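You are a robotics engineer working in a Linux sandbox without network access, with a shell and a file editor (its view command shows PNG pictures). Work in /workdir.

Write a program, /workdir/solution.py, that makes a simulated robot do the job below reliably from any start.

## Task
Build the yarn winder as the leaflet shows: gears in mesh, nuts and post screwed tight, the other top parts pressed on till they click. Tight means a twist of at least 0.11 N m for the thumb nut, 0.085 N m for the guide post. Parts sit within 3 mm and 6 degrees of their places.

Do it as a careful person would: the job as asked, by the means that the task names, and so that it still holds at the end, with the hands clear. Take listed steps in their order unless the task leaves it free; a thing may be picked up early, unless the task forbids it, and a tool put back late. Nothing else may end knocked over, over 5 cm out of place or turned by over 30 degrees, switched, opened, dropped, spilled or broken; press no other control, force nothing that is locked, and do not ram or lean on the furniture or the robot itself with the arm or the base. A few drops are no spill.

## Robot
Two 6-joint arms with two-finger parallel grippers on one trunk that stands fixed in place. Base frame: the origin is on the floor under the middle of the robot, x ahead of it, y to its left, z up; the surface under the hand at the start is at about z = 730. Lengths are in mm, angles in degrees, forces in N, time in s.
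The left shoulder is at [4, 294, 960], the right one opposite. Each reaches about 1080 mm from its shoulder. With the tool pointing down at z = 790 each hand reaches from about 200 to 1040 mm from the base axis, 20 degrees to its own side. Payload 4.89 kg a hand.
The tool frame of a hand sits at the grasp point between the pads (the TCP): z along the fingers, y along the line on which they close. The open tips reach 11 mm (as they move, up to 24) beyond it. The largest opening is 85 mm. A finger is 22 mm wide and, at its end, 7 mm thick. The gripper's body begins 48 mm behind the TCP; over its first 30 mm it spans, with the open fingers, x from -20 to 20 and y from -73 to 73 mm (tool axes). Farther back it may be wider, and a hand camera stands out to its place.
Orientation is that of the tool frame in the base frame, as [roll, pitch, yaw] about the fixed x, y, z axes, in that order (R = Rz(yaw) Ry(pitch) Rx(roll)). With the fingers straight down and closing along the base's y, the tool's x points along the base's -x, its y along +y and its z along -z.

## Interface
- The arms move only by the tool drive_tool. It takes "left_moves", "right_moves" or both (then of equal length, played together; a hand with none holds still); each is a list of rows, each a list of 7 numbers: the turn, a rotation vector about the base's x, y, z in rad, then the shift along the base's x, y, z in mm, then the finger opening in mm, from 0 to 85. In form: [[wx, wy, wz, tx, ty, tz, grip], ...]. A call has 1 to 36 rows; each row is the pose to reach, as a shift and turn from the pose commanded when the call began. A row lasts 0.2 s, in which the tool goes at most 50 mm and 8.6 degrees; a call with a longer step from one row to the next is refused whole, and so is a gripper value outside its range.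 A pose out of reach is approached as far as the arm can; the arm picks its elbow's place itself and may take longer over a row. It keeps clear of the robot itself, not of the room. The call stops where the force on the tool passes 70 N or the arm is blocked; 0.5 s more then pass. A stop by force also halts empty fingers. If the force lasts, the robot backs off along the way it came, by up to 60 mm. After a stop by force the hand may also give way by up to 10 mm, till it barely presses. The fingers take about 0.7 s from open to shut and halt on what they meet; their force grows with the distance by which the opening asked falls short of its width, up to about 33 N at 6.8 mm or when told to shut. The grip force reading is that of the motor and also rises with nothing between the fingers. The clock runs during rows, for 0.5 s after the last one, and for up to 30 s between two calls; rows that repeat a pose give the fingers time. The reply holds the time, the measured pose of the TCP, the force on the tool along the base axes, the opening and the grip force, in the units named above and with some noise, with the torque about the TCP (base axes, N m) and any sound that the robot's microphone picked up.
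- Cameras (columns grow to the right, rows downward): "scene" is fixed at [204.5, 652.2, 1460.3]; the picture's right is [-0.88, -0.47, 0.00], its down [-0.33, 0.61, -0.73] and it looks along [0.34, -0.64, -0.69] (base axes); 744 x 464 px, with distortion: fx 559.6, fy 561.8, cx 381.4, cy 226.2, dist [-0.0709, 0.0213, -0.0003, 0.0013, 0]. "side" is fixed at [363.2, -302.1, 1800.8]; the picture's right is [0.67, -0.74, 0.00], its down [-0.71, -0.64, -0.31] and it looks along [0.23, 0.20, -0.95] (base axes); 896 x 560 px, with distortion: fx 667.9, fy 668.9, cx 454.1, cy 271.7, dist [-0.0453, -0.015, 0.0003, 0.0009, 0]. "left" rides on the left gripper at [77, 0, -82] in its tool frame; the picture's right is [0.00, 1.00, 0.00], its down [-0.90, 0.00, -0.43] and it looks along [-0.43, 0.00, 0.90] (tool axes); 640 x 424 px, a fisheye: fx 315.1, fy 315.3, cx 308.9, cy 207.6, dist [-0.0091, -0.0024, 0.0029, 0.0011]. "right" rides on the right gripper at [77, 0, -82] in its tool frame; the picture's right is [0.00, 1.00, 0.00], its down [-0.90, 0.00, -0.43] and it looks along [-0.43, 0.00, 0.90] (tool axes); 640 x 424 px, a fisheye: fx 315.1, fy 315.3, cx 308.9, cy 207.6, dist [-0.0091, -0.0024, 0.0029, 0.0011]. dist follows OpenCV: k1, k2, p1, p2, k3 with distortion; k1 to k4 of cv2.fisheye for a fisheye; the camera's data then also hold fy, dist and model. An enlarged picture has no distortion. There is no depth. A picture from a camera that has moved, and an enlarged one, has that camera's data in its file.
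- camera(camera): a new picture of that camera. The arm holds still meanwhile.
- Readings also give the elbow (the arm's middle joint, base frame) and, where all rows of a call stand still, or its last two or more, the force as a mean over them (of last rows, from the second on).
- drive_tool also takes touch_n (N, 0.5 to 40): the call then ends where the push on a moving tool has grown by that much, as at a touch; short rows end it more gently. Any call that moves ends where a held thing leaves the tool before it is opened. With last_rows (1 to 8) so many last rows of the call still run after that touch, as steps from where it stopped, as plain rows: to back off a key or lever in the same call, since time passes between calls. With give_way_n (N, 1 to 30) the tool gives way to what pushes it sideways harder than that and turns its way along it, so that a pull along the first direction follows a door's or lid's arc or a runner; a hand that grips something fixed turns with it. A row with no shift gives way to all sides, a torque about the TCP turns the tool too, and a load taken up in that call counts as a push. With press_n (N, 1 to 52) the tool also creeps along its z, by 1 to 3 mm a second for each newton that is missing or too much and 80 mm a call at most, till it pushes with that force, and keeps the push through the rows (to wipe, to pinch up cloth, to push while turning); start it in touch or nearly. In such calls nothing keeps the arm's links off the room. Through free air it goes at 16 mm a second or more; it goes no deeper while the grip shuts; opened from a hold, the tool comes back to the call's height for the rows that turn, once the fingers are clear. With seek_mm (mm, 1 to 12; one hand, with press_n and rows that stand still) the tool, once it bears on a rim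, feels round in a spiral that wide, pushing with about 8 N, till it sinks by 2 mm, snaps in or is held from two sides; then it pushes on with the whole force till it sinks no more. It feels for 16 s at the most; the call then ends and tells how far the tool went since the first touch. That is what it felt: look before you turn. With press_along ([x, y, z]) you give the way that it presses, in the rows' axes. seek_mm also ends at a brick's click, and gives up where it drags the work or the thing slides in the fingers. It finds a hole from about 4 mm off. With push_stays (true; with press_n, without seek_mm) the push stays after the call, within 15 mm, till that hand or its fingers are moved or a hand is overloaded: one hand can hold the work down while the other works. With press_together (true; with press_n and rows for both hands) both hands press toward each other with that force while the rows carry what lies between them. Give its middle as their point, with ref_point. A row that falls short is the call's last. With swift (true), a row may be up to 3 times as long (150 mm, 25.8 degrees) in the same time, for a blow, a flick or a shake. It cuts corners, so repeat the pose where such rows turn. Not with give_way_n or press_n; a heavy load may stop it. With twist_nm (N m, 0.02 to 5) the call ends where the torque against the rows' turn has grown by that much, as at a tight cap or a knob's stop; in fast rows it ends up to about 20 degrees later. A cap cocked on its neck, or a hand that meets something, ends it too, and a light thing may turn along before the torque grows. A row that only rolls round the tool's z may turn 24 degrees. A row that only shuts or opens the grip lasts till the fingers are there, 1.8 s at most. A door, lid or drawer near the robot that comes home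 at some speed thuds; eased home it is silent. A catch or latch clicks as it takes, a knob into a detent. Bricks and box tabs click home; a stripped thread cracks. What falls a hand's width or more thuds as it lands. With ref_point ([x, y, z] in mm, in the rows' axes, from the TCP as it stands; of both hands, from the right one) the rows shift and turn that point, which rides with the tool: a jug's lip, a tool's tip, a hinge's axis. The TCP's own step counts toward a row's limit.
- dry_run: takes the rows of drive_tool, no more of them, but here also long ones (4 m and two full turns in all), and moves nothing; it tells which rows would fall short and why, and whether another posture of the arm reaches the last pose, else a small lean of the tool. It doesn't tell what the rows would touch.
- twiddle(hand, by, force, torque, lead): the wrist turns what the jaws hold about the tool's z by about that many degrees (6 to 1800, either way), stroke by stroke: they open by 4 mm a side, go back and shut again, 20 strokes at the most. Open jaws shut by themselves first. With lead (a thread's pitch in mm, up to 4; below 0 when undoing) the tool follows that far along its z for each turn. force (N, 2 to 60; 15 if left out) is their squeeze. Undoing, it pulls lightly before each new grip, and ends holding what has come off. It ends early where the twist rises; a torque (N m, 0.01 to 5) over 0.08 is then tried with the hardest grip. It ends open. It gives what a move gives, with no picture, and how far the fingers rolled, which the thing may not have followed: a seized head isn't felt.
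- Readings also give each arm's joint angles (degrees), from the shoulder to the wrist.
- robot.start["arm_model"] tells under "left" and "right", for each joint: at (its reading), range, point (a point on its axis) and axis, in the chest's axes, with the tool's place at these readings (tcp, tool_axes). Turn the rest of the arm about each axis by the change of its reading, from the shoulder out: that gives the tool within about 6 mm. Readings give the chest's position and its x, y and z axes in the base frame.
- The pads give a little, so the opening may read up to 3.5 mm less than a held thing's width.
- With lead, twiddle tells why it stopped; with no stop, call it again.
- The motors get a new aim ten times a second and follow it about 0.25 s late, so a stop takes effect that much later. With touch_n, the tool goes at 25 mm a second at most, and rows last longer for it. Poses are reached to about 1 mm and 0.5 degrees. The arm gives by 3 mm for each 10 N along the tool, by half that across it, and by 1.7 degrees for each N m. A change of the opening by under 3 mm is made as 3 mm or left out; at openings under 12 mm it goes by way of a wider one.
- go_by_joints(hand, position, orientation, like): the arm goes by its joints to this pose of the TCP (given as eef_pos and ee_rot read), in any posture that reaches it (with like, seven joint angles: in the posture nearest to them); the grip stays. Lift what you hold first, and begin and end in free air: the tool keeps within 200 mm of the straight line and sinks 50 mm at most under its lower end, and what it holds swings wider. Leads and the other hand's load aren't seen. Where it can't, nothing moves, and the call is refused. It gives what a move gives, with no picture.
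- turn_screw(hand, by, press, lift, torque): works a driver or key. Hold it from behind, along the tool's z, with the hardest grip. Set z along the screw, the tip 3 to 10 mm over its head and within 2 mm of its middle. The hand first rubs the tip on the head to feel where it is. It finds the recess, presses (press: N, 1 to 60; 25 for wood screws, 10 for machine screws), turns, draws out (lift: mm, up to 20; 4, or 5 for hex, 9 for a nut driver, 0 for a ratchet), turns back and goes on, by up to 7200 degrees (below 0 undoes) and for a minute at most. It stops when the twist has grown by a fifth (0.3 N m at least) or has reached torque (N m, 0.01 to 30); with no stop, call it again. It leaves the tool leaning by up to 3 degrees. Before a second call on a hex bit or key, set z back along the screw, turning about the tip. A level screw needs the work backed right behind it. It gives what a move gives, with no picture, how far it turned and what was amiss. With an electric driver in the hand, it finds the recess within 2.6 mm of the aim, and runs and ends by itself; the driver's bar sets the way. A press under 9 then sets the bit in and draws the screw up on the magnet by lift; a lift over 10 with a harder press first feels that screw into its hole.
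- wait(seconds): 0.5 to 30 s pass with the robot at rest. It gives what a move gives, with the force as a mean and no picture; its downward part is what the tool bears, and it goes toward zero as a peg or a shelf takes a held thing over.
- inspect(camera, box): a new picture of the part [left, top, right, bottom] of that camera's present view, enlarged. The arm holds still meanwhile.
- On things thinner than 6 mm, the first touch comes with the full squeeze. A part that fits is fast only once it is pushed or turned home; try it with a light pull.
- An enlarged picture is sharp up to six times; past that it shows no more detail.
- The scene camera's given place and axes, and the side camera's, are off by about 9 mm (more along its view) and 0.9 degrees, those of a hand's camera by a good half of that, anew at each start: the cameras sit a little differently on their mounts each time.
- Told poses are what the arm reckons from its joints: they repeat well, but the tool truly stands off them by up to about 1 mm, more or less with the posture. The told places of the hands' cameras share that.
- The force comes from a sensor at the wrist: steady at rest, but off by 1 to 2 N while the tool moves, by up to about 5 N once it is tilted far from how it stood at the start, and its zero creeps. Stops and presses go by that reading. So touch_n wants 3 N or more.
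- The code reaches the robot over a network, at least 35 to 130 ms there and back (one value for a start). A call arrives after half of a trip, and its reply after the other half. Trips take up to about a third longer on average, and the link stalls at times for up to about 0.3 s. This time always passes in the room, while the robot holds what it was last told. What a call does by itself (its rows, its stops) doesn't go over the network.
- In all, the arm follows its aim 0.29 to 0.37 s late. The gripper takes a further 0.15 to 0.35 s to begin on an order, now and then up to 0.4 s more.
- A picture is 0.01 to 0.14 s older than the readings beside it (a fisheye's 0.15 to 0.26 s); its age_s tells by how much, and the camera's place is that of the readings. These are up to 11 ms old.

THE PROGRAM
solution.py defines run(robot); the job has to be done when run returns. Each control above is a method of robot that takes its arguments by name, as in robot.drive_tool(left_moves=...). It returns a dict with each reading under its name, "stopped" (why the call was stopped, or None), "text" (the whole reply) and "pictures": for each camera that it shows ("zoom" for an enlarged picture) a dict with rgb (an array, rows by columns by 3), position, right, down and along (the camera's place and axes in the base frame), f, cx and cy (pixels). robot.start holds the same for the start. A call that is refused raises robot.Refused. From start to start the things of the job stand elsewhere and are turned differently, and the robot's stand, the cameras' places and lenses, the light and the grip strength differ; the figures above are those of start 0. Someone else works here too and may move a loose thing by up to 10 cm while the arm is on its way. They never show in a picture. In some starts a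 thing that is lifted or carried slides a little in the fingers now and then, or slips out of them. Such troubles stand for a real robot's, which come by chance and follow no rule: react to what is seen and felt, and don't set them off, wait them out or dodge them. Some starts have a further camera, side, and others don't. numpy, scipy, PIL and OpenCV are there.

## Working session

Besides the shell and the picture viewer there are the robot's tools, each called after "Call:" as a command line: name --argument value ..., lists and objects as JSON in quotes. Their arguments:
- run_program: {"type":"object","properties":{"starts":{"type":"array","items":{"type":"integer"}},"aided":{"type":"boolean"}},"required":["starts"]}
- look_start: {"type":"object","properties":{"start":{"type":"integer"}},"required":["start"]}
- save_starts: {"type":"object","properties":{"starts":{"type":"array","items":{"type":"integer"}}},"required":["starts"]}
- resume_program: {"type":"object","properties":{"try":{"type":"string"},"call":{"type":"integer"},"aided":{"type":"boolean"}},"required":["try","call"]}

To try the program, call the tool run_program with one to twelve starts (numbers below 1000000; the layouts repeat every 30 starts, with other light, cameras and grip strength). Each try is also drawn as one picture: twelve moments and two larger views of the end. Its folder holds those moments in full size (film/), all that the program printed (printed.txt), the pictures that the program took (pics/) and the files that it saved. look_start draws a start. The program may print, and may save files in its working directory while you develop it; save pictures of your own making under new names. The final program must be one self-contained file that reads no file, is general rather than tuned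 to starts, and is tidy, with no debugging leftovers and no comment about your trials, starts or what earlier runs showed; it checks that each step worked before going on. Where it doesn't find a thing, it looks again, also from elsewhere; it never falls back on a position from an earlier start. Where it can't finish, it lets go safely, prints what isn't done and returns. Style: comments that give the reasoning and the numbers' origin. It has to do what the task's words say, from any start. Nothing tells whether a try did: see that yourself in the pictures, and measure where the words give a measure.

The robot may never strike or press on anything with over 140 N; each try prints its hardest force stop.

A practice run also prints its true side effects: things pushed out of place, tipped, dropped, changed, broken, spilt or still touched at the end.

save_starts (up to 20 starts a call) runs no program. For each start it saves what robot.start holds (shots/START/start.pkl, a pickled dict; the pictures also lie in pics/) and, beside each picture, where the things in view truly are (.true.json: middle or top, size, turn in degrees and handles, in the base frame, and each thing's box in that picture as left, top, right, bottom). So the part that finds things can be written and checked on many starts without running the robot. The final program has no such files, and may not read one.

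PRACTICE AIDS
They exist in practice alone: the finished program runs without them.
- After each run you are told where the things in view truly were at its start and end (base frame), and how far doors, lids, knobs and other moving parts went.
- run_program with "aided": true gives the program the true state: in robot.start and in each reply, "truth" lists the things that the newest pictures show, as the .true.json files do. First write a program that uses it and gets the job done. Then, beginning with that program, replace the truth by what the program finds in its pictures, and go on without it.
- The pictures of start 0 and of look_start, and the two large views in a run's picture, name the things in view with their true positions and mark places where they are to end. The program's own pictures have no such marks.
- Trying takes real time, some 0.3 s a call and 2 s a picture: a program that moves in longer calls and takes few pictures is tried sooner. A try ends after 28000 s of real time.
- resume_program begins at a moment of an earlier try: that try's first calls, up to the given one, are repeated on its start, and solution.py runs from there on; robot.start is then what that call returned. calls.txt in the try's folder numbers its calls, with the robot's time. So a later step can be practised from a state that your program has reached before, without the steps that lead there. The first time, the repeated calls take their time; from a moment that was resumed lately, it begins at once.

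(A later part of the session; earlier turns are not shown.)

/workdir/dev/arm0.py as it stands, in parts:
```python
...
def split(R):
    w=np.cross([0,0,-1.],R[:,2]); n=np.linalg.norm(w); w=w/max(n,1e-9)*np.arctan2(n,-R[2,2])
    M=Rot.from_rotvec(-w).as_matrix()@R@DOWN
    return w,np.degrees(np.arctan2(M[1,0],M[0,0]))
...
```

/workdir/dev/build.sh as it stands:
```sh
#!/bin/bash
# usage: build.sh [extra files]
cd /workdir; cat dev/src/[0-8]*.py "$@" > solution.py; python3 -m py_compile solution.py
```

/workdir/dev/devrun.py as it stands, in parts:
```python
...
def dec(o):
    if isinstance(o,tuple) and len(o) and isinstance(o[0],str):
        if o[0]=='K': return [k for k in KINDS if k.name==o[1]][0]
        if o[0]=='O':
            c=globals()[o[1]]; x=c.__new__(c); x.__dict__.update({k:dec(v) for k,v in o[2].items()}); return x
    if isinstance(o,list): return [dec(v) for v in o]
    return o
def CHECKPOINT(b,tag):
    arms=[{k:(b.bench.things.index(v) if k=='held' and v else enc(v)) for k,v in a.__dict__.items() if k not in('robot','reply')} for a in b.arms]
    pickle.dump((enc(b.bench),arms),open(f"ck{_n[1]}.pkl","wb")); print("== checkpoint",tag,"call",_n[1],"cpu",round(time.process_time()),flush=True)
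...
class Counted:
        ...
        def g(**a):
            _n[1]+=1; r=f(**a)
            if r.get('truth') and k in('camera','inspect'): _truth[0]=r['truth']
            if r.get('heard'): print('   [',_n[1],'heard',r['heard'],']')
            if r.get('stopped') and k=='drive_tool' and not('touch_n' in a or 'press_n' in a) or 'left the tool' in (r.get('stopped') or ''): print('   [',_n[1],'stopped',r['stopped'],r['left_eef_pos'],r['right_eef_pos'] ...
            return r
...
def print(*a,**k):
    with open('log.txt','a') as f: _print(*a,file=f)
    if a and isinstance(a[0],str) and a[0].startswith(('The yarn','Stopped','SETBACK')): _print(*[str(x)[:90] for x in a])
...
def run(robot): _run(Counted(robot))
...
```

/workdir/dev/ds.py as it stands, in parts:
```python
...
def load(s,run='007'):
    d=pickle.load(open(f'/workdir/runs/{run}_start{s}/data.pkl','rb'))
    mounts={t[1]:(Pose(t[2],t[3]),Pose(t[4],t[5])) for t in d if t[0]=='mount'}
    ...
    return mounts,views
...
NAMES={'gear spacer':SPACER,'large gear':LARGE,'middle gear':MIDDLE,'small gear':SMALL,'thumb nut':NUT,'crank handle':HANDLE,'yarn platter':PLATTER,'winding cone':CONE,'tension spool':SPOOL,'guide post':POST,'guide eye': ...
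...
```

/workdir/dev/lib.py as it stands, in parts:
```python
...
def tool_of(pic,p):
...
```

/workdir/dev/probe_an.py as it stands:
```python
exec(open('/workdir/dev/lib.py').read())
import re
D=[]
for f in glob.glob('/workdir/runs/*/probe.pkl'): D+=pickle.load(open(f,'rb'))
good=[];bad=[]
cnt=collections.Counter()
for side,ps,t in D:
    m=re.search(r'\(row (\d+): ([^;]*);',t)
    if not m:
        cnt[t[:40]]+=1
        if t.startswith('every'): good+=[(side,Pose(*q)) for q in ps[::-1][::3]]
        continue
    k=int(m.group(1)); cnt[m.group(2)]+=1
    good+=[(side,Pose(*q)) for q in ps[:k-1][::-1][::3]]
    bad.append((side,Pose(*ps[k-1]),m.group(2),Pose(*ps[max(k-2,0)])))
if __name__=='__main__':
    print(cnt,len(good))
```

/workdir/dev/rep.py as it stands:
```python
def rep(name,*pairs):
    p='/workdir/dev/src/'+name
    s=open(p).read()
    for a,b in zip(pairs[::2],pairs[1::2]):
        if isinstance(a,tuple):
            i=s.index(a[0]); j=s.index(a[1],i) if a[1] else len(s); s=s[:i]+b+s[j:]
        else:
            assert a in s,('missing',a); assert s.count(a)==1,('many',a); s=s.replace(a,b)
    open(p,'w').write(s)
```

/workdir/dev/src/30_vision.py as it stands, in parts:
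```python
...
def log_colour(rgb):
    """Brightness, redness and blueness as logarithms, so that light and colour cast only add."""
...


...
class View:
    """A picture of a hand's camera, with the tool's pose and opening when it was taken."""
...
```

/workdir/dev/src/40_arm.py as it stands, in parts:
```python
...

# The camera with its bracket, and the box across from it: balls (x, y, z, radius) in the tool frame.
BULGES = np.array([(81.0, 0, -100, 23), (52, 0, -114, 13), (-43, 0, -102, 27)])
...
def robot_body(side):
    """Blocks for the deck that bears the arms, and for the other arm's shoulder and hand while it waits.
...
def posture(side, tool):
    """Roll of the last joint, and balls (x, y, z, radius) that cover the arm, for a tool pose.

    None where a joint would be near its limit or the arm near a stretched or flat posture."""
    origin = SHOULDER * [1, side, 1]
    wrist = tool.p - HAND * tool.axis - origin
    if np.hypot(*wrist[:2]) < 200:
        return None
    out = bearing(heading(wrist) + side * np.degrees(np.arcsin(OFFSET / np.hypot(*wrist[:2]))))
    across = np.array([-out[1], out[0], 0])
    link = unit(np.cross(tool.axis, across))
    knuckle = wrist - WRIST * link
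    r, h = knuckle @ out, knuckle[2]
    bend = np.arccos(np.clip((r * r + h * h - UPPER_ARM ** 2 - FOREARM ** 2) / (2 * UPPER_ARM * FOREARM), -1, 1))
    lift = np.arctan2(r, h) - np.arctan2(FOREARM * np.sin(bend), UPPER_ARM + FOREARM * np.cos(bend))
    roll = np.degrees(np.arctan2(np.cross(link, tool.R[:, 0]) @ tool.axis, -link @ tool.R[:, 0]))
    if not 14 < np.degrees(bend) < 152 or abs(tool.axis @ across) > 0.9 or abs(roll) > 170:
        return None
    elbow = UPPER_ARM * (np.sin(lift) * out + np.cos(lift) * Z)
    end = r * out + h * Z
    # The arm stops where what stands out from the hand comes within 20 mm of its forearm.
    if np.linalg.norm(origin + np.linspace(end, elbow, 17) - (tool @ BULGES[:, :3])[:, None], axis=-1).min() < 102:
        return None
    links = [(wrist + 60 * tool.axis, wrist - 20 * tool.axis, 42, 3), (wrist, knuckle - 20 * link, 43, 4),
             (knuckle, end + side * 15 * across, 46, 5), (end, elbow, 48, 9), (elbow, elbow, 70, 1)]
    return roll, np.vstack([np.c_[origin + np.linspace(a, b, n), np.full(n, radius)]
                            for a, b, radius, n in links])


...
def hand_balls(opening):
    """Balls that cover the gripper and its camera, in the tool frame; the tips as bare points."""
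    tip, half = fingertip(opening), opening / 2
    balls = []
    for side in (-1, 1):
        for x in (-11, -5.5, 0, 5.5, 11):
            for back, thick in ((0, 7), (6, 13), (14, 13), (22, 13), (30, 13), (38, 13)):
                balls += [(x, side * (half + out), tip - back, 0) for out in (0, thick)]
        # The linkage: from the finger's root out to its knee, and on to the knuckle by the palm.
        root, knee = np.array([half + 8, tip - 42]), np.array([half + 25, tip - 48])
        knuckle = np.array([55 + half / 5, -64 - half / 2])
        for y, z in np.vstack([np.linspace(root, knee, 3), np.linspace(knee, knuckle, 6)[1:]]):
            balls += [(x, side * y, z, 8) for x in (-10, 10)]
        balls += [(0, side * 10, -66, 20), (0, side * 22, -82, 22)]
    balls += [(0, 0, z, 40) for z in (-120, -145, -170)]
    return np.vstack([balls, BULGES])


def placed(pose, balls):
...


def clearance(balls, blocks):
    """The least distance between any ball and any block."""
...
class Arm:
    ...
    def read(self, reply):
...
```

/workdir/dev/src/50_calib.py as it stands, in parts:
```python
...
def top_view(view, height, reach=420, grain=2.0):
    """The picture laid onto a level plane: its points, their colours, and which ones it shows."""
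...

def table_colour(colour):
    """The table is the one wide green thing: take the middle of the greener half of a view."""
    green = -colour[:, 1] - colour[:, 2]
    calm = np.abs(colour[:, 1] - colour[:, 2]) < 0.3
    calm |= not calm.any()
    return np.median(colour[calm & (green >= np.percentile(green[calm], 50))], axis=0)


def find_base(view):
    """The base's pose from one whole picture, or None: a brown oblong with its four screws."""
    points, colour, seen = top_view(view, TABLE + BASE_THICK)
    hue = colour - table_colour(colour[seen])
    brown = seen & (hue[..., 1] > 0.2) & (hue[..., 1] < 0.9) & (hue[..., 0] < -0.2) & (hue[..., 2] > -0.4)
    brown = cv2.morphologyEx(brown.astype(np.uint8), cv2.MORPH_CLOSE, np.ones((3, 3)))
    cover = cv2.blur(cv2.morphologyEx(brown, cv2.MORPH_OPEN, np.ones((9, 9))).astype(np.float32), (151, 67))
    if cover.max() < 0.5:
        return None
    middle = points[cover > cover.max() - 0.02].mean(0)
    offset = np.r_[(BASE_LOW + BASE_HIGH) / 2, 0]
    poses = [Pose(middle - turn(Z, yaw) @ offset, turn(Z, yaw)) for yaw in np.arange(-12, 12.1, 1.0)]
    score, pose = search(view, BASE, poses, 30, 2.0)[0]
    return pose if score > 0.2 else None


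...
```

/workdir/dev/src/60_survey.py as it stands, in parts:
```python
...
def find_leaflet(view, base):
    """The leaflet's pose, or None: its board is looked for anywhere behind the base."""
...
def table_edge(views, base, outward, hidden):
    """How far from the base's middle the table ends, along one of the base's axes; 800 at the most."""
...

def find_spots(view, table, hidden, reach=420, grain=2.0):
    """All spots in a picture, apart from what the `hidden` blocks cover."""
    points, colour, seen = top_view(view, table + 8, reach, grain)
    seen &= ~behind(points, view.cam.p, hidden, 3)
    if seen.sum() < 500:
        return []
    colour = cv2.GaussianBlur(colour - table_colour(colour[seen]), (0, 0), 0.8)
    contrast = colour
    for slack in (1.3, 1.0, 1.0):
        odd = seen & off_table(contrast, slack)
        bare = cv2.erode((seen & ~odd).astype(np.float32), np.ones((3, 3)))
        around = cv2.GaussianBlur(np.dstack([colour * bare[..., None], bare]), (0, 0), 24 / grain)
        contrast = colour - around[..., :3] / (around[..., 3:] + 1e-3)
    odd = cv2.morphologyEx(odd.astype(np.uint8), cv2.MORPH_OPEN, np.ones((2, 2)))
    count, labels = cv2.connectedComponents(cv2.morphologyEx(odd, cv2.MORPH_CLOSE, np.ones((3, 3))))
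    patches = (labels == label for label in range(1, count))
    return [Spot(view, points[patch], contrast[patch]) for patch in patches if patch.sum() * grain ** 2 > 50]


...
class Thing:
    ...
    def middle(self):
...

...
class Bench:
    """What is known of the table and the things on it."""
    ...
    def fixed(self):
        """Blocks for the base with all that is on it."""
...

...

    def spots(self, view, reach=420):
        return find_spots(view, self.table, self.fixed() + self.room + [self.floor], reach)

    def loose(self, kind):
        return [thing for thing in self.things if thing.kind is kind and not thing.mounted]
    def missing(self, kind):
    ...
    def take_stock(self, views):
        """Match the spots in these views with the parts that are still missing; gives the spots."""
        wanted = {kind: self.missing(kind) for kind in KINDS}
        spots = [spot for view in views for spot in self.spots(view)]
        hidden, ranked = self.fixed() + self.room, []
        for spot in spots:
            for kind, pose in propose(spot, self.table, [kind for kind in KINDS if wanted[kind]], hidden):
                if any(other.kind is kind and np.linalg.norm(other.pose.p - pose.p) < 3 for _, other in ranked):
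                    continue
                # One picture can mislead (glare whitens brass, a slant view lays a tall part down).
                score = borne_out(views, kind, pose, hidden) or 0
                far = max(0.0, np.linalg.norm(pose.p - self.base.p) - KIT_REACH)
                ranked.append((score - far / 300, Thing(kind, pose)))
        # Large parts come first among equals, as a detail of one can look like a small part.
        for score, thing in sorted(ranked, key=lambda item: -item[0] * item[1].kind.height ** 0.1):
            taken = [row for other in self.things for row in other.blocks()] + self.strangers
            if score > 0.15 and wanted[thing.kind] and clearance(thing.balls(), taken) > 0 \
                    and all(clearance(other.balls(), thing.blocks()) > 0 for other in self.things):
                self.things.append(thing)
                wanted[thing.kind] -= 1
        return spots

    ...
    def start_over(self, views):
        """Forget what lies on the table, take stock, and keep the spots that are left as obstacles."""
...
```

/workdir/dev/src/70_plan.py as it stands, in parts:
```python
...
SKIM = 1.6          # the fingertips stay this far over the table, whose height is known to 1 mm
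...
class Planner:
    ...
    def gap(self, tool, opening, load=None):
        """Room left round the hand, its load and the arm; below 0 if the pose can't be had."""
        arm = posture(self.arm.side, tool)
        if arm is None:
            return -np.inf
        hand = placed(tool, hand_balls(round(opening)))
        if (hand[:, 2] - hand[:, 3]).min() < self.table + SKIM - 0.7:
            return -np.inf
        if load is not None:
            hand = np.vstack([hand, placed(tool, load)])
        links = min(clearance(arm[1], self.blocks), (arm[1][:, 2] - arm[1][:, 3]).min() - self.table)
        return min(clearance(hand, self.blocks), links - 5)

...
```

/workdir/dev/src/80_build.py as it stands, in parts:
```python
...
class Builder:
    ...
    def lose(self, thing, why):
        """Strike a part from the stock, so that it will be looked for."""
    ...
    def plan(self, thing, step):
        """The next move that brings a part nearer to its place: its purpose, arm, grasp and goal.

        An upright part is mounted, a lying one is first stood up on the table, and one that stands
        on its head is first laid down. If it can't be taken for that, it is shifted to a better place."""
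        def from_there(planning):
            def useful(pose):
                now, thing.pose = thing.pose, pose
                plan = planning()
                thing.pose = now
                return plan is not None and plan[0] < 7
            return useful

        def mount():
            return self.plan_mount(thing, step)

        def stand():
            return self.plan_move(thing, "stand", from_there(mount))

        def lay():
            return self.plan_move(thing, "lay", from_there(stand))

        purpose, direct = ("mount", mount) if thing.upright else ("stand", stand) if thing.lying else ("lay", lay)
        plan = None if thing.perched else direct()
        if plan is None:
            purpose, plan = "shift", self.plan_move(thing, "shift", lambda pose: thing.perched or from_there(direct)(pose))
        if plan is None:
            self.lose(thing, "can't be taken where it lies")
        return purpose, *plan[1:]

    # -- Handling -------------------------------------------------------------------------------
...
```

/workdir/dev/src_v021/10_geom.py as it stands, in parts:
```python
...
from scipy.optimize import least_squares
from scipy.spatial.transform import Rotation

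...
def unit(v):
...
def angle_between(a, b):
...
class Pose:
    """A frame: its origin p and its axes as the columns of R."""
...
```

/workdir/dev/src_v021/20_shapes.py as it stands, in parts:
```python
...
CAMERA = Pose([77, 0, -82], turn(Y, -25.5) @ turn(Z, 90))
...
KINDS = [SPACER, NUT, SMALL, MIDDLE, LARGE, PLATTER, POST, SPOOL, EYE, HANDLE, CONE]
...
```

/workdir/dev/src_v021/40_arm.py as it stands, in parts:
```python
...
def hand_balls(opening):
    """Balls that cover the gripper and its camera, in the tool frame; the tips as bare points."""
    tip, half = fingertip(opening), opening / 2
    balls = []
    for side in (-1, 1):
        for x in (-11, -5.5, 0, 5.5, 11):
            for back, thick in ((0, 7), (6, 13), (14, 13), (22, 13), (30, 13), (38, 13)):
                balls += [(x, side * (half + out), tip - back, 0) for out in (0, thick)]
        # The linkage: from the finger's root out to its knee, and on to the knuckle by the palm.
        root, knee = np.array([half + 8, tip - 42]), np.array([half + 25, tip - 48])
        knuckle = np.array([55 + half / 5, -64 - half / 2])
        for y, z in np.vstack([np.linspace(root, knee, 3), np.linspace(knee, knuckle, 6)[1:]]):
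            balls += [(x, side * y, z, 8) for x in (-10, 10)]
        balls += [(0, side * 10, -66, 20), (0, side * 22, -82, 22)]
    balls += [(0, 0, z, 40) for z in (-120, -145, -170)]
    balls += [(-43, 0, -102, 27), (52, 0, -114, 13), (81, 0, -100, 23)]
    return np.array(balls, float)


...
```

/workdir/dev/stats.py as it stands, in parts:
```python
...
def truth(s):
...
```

```bash
cd /workdir && cat > /tmp/b.py <<'EOF'
__name__='x'
exec(open('/workdir/dev/probe_an.py').read())
HB=hand_balls(85); HB=HB[HB[:,3]>0]
def info(side,p):
    a=posture(side,p)
    if a is None: return None
    pb=a[1]; h=placed(p,HB); d=np.linalg.norm(h[:,None,:3]-pb[None,12:21,:3],axis=-1)-h[:,None,3]-48
    i,j=np.unravel_index(d.argmin(),d.shape)
    fore=unit(pb[12,:3]-pb[20,:3]); link=unit(pb[3,:3]-pb[6,:3]); out=unit(fore*[1,1,0]); ac=np.cross(Z,out)
    return round(d.min()),HB[i].round().tolist(),j,'fold',round(np.degrees(np.arctan2(np.cross(fore,link)@ac,fore@link))),'j5',round(angle_between(p.axis,side*ac)),'roll',round(a[0]), 'sub', round(np.linalg.norm(pb[2,:3]-pb[12:21,:3],axis=-1).min())
for s,p,w,q in bad:
    a=posture(s,p)
    if a and min(clearance(a[1],robot_body(s))-5,clearance(placed(p,hand_balls(85)),robot_body(s)))>0: print(w[-10:],s,p.p.round(),info(s,p))
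G=[info(*g) for g in good[::4]]; G=[g for g in G if g]
print(np.percentile([g[4] for g in G],[0,0.2,1,5,50,95,99,99.8,100]))
print(sorted(G,key=lambda g:g[0])[:14])
EOF
python3 /tmp/b.py | sed 's/np.int64//g'
```

```text
bot's body 1 [438. 487. 833.] (19, [-10.0, 64.0, -85.0, 8.0], (0), 'fold', -77, 'j5', 32, 'roll', 75, 'sub', 181)
bot's body 1 [ 550.  170. 1045.] (18, [10.0, -64.0, -85.0, 8.0], (0), 'fold', -45, 'j5', 33, 'roll', -114, 'sub', 181)
bot's body 1 [554. 530. 829.] (18, [10.0, -64.0, -85.0, 8.0], (0), 'fold', -49, 'j5', 33, 'roll', -121, 'sub', 181)
bot's body -1 [ 325. -380.  929.] (20, [-10.0, -64.0, -85.0, 8.0], (0), 'fold', -36, 'j5', 33, 'roll', -74, 'sub', 181)
bot's body -1 [530. 341. 823.] (20, [10.0, -64.0, -85.0, 8.0], (0), 'fold', -41, 'j5', 33, 'roll', -52, 'sub', 181)
bot's body -1 [ 455. -393. 1070.] (19, [-10.0, -64.0, -85.0, 8.0], (0), 'fold', -28, 'j5', 33, 'roll', -67, 'sub', 181)
[-146.    -127.    -109.     -81.     -35.       3.85    30.74   141.948
  158.   ]
[(20, [10.0, -64.0, -85.0, 8.0], (0), 'fold', -49, 'j5', 34, 'roll', -117, 'sub', 181), (22, [-10.0, -64.0, -85.0, 8.0], (0), 'fold', -87, 'j5', 34, 'roll', -147, 'sub', 181), (24, [-10.0, -64.0, -85.0, 8.0], (0), 'fold', -22, 'j5', 36, 'roll', -70, 'sub', 181), (26, [10.0, 64.0, -85.0, 8.0], (0), 'fold', -19, 'j5', 34, 'roll', 24, 'sub', 181), (27, [-43.0, 0.0, -102.0, 27.0], (0), 'fold', -28, 'j5', 41, 'roll', -157, 'sub', 180), (28, [-43.0, 0.0, -102.0, 27.0], (0), 'fold', -46, 'j5', 43, 'roll', 126, 'sub', 180), (29, [10.0, 64.0, -85.0, 8.0], (0), 'fold', -57, 'j5', 38, 'roll', 33, 'sub', 180), (30, [-43.0, 0.0, -102.0, 27.0], (0), 'fold', -7, 'j5', 44, 'roll', 125, 'sub', 179), (30, [-43.0, 0.0, -102.0, 27.0], (0), 'fold', -26, 'j5', 45, 'roll', -135, 'sub', 179), (31, [81.0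, 0.0, -100.0, 23.0], (0), 'fold', -60, 'j5', 59, 'roll', -49, 'sub', 176), (31, [81.0, 0.0, -100.0, 23.0], (0), 'fold', -75, 'j5', 58, 'roll', -60, 'sub', 177), (32, [10.0, -64.0, -85.0, 8.0], (0), 'fold', -101, 'j5', 38, 'roll', -102, 'sub', 179), (32, [81.0, 0.0, -100.0, 23.0], (0), 'fold', -101, 'j5', 53, 'roll', 73, 'sub', 175), (33, [81.0, 0.0, -100.0, 23.0], (0), 'fold', -22, 'j5', 46, 'roll', -4, 'sub', 179)]
```

```bash
cd /workdir && cat > /tmp/e.py <<'EOF'
exec(open('/workdir/dev/rep.py').read())
rep('40_arm.py',
('''    # The arm stops where what stands out''','''    links = [(wrist + 60'''),'',
'''    return np.vstack([balls, BULGES])
''','''    balls += [(-43, 0, -102, 27), (52, 0, -114, 13), (81, 0, -100, 23)]
    return np.array(balls, float)
''',
('''# The camera with its bracket''','''PARK = '''),'')
rep('70_plan.py',
'''        if (hand[:, 2] - hand[:, 3]).min() < self.table + SKIM - 0.7:
            return -np.inf
''','''        forearm = arm[1][-10:-1]
        # By dry_run the arm stops where the hand comes within 20 mm of its own forearm.
        folded = (cdist(hand[:, :3], forearm[:, :3]) - hand[:, 3:] - forearm[:, 3]).min() < 25
        if folded or (hand[:, 2] - hand[:, 3]).min() < self.table + SKIM - 0.7:
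            return -np.inf
''')
rep('10_geom.py','''from scipy.spatial.transform''','''from scipy.spatial.distance import cdist
from scipy.spatial.transform''')
rep('50_calib.py',('''def table_colour(colour):''','''def find_base'''),'''def clipped(colour):
    """Where the picture's green has reached its ceiling, so that the table's hue is lost."""
    return colour[..., 0] - (colour[..., 1] + colour[..., 2]) / 3 > log_colour([246] * 3)[0]


def table_colour(colour):
    """The table is the one wide green thing: take the middle of the greener half of a view."""
    green = -colour[:, 1] - colour[:, 2]
    calm = (np.abs(colour[:, 1] - colour[:, 2]) < 0.3) & ~clipped(colour)
    calm |= calm.sum() < len(calm) / 20
    return np.median(colour[calm & (green >= np.percentile(green[calm], 50))], axis=0)


''')
rep('60_survey.py',
'''def find_spots(view, table, hidden, reach=420, grain=2.0):
    """All spots in a picture, apart from what the `hidden` blocks cover."""
    points, colour, seen = top_view(view, table + 8, reach, grain)
''','''def find_spots(view, table, hidden, rear, grain=2.0):
    """All spots in a picture, apart from what the `hidden` blocks cover."""
    points, colour, seen = top_view(view, table + 8, grain=grain)
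''',
'''    colour = cv2.GaussianBlur(colour - table_colour(colour[seen]), (0, 0), 0.8)
''','''    # White that is wider than the cone (60 cm2) is sun on the table, unless it lies among the leaflets.
    _, labels, sizes, _ = cv2.connectedComponentsWithStats(np.uint8(seen & clipped(colour) & (points[..., 0] < rear)))
    glare = (labels > 0) & (sizes[labels, cv2.CC_STAT_AREA] * grain ** 2 > 7000)
    colour = cv2.GaussianBlur((colour - table_colour(colour[seen])) * ~glare[..., None], (0, 0), 0.8)
''',
'''    def spots(self, view, reach=420):
        return find_spots(view, self.table, self.fixed() + self.room + [self.floor], reach)

''','',
'''        spots = [spot for view in views for spot in self.spots(view)]
        hidden, ranked = self.fixed() + self.room, []
''','''        hidden, ranked = self.fixed() + self.room, []
        spots = [spot for view in views
                 for spot in find_spots(view, self.table, hidden + [self.floor], self.base.p[0] + self.row)]
''')
EOF
python3 /tmp/e.py; cat > dev/ds2.py <<'EOF'
exec(open('/workdir/dev/ds.py').read())
exec(open('/workdir/dev/devrun.py').read().split('def CHECKPOINT')[0])
from PIL import Image
import os
def pic_of(f):
    p=json.load(open(f[:-4]+'.json')); p['rgb']=np.array(Image.open(f).convert('RGB')); return p
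def view_of(f,mount,op=85):
    p=pic_of(f); t=tool_of(p,[0,0,0]); t=Pose(np.array(p['position'])-t.R@CAMERA.p,t.R); return View(p,t,mount,op)
def survey_of(run):
    d=f'/workdir/runs/{run}'; ck=min(glob.glob(d+'/ck*.pkl'),key=lambda f:int(re.findall(r'ck(\d+)',f)[0]))
    bench,arms=pickle.load(open(ck,'rb')); views=[]
    for a in arms:
        fs=sorted(glob.glob(d+f"/pics/*_{a['name']}.png"),key=lambda f:int(os.path.basename(f).split('_')[0]))
        views+=[view_of(f,dec(a['mount'])) for f in fs if int(os.path.basename(f).split('_')[0])>15][:3]
    return dec(arms[0]['base']),views
def bench2(run):
    base,sv=survey_of(run)
    lf=find_leaflet(sv[-1],base) or find_leaflet(sv[0],base); u=Bench(base,lf,2000,2000)
    b=Bench(base,lf,*[table_edge(sv,base,w,u.room[:3]+u.winder) for w in(-Y,-X)]); b.start_over(sv); return b,sv
def judge(run):
    b,sv=bench2(run); s=int(run.split('start')[1]); T=[t for t in truth(s if os.path.exists(f'/workdir/shots/{s}') else s%30) if t['name'] in NAMES]; bad=[]
    for th in b.things:
        d=min([np.linalg.norm(np.array(t['centre'][:2])-th.middle[:2]) for t in T if NAMES[t['name']] is th.kind],default=-1)
        if d>9: bad.append((th.kind.name,round(d)))
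    near=[((r[:2]-b.base.p[:2]).round().astype(int).tolist(),(2*r[12:14]).round().astype(int).tolist()) for r in b.strangers if np.linalg.norm(r[:2]-b.base.p[:2])<480]
    return run,[k.name for k in KINDS if b.missing(k)],bad,len(b.strangers),near
if __name__=='__main__':
    from multiprocessing import Pool
    cv2.setNumThreads(1)
    runs=[os.path.basename(r) for g in sys.argv[1:] for r in sorted(glob.glob('/workdir/runs/'+g))]
    with Pool(2) as p:
        for r in p.imap(judge,runs): print(*r)
EOF
time python3 dev/ds2.py '017_*' '018_*' '021_*' '022_*'
```

```text
017_start1 ['spacer', 'thumb nut', 'small gear', 'middle gear', 'large gear', 'platter', 'guide post', 'tension spool', 'crank handle'] [] 15 [([82, 284], [70, 14]), ([98, 399], [82, 27]), ([91, 50], [66, 20]), ([140, 207], [71, 18]), ([207, 267], [67, 48]), ([264, 183], [79, 14])]
018_start0 [] [] 17 []
018_start14 [] [] 14 []
018_start3 [] [] 14 []
018_start6 [] [] 16 []
021_start11 [] [] 15 []
021_start12 [] [] 15 []
021_start13 [] [] 15 []
021_start15 [] [] 16 []
021_start16 [] [] 15 []
021_start17 [] [] 14 []
021_start18 [] [] 17 []
021_start19 [] [] 14 []
022_start32 [] [] 14 []
022_start34 [] [] 16 []
022_start35 [] [] 17 []
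022_start37 [] [] 13 []
022_start38 [] [('guide eye', 11)] 17 []
022_start39 [] [] 13 []
022_start40 [] [] 15 []
022_start42 [] [] 16 []
022_start45 [] [] 16 []
022_start48 [] [] 16 []
real	2m25.649s
user	4m4.461s
sys	0m33.724s
```

```bash
cd /workdir && ls runs/017_start1/pics | grep -v json | grep -v zoom | tr '\n' ' '; ls runs/017_start1 | grep ck | sort -V | head -2; python3 dev/reg.py s
```

```text
367_left.png 368_right.png ck353.pkl
ck426.pkl
(0, [], [], 16)
(1, [], [], 14)
(2, [], [], 16)
(3, [], [], 16)
(4, [], [], 15)
(5, [], [], 17)
(6, [], [], 16)
(7, [], [], 16)
(8, [], [('guide eye', 12)], 14)
(9, [], [], 16)
(10, [], [], 15)
(11, [], [], 16)
```

```bash
cd /workdir && cat > /tmp/e.py <<'EOF'
exec(open('/workdir/dev/rep.py').read())
rep('80_build.py',
'''        if plan is None:
            self.lose(thing, "can't be taken where it lies")
        return purpose, *plan[1:]''','''        if plan is None:
            if self.spread > 50:
                # What has seemed to be in the way for so long may be a mere patch of light.
                self.bench.strangers = list(self.bench.neighbours)
            self.lose(thing, "can't be taken where it lies")
        return purpose, *plan[1:]''')
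EOF
python3 /tmp/e.py; sed -n 70,100p dev/fake.py; time timeout 570 python3 dev/fake.py "list(range(20))" "[0]" 2>&1 | cut -c1-200
```

```text
    for step in STEPS:
        if not any(t.kind is step.kind and not t.mounted for t in b.bench.things): fails.append('absent '+step.name); continue
        try:
            try: b.mount(step)
            except Setback as e:
                if 'take hold' not in str(e): raise
                b.free_hands(); b.mount(step)
        except Setback as e:
            th=[t for t in b.bench.things if t.kind is step.kind and not t.mounted]; th=min(th,key=lambda t:np.linalg.norm(t.middle-b.bench.base.p))
            fails.append(f"{step.name}: {e} rel {(th.middle-b.bench.base.p)[:2].round()} abs {th.middle[:2].round()} dir {heading(th.pose.axis):.0f}")
            th.pose=step.poses(b.bench.base)[0]; th.mounted=True
            for a in b.arms: a.held=None; a.tool=a.park
    shifts=sum('plan shift' in l for l in LOG)
    _print(s,seed,'calls',sum(a.calls for a in b.arms),'shifts',shifts,'cpu',round(time.process_time()-t),fails,flush=True)
    if verbose: _print('\n'.join(LOG))
    return b
if __name__=='__main__':
    for seed in eval(sys.argv[2]):
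        for s in eval(sys.argv[1]): play(s,seed,len(sys.argv)>3)
0 0 calls 344 shifts 3 cpu 13 []
1 0 calls 359 shifts 4 cpu 14 []
2 0 calls 349 shifts 3 cpu 12 []
3 0 calls 365 shifts 4 cpu 12 []
4 0 calls 341 shifts 3 cpu 11 []
5 0 calls 349 shifts 3 cpu 13 []
6 0 calls 335 shifts 2 cpu 11 []
7 0 calls 323 shifts 1 cpu 10 []
8 0 calls 344 shifts 3 cpu 15 []
9 0 calls 336 shifts 2 cpu 10 []
10 0 calls 351 shifts 3 cpu 11 []
11 0 calls 347 shifts 3 cpu 12 []
12 0 calls 346 shifts 3 cpu 13 []
13 0 calls 362 shifts 4 cpu 12 []
14 0 calls 323 shifts 1 cpu 11 []
15 0 calls 334 shifts 2 cpu 11 []
16 0 calls 334 shifts 2 cpu 11 []
17 0 calls 355 shifts 3 cpu 13 []
18 0 calls 321 shifts 1 cpu 10 []
19 0 calls 320 shifts 1 cpu 10 []
real	3m55.507s
user	3m54.719s
sys	0m0.635s
```

```bash
cd /workdir && dev/build.sh dev/devrun.py
```

```text
(no output)
```

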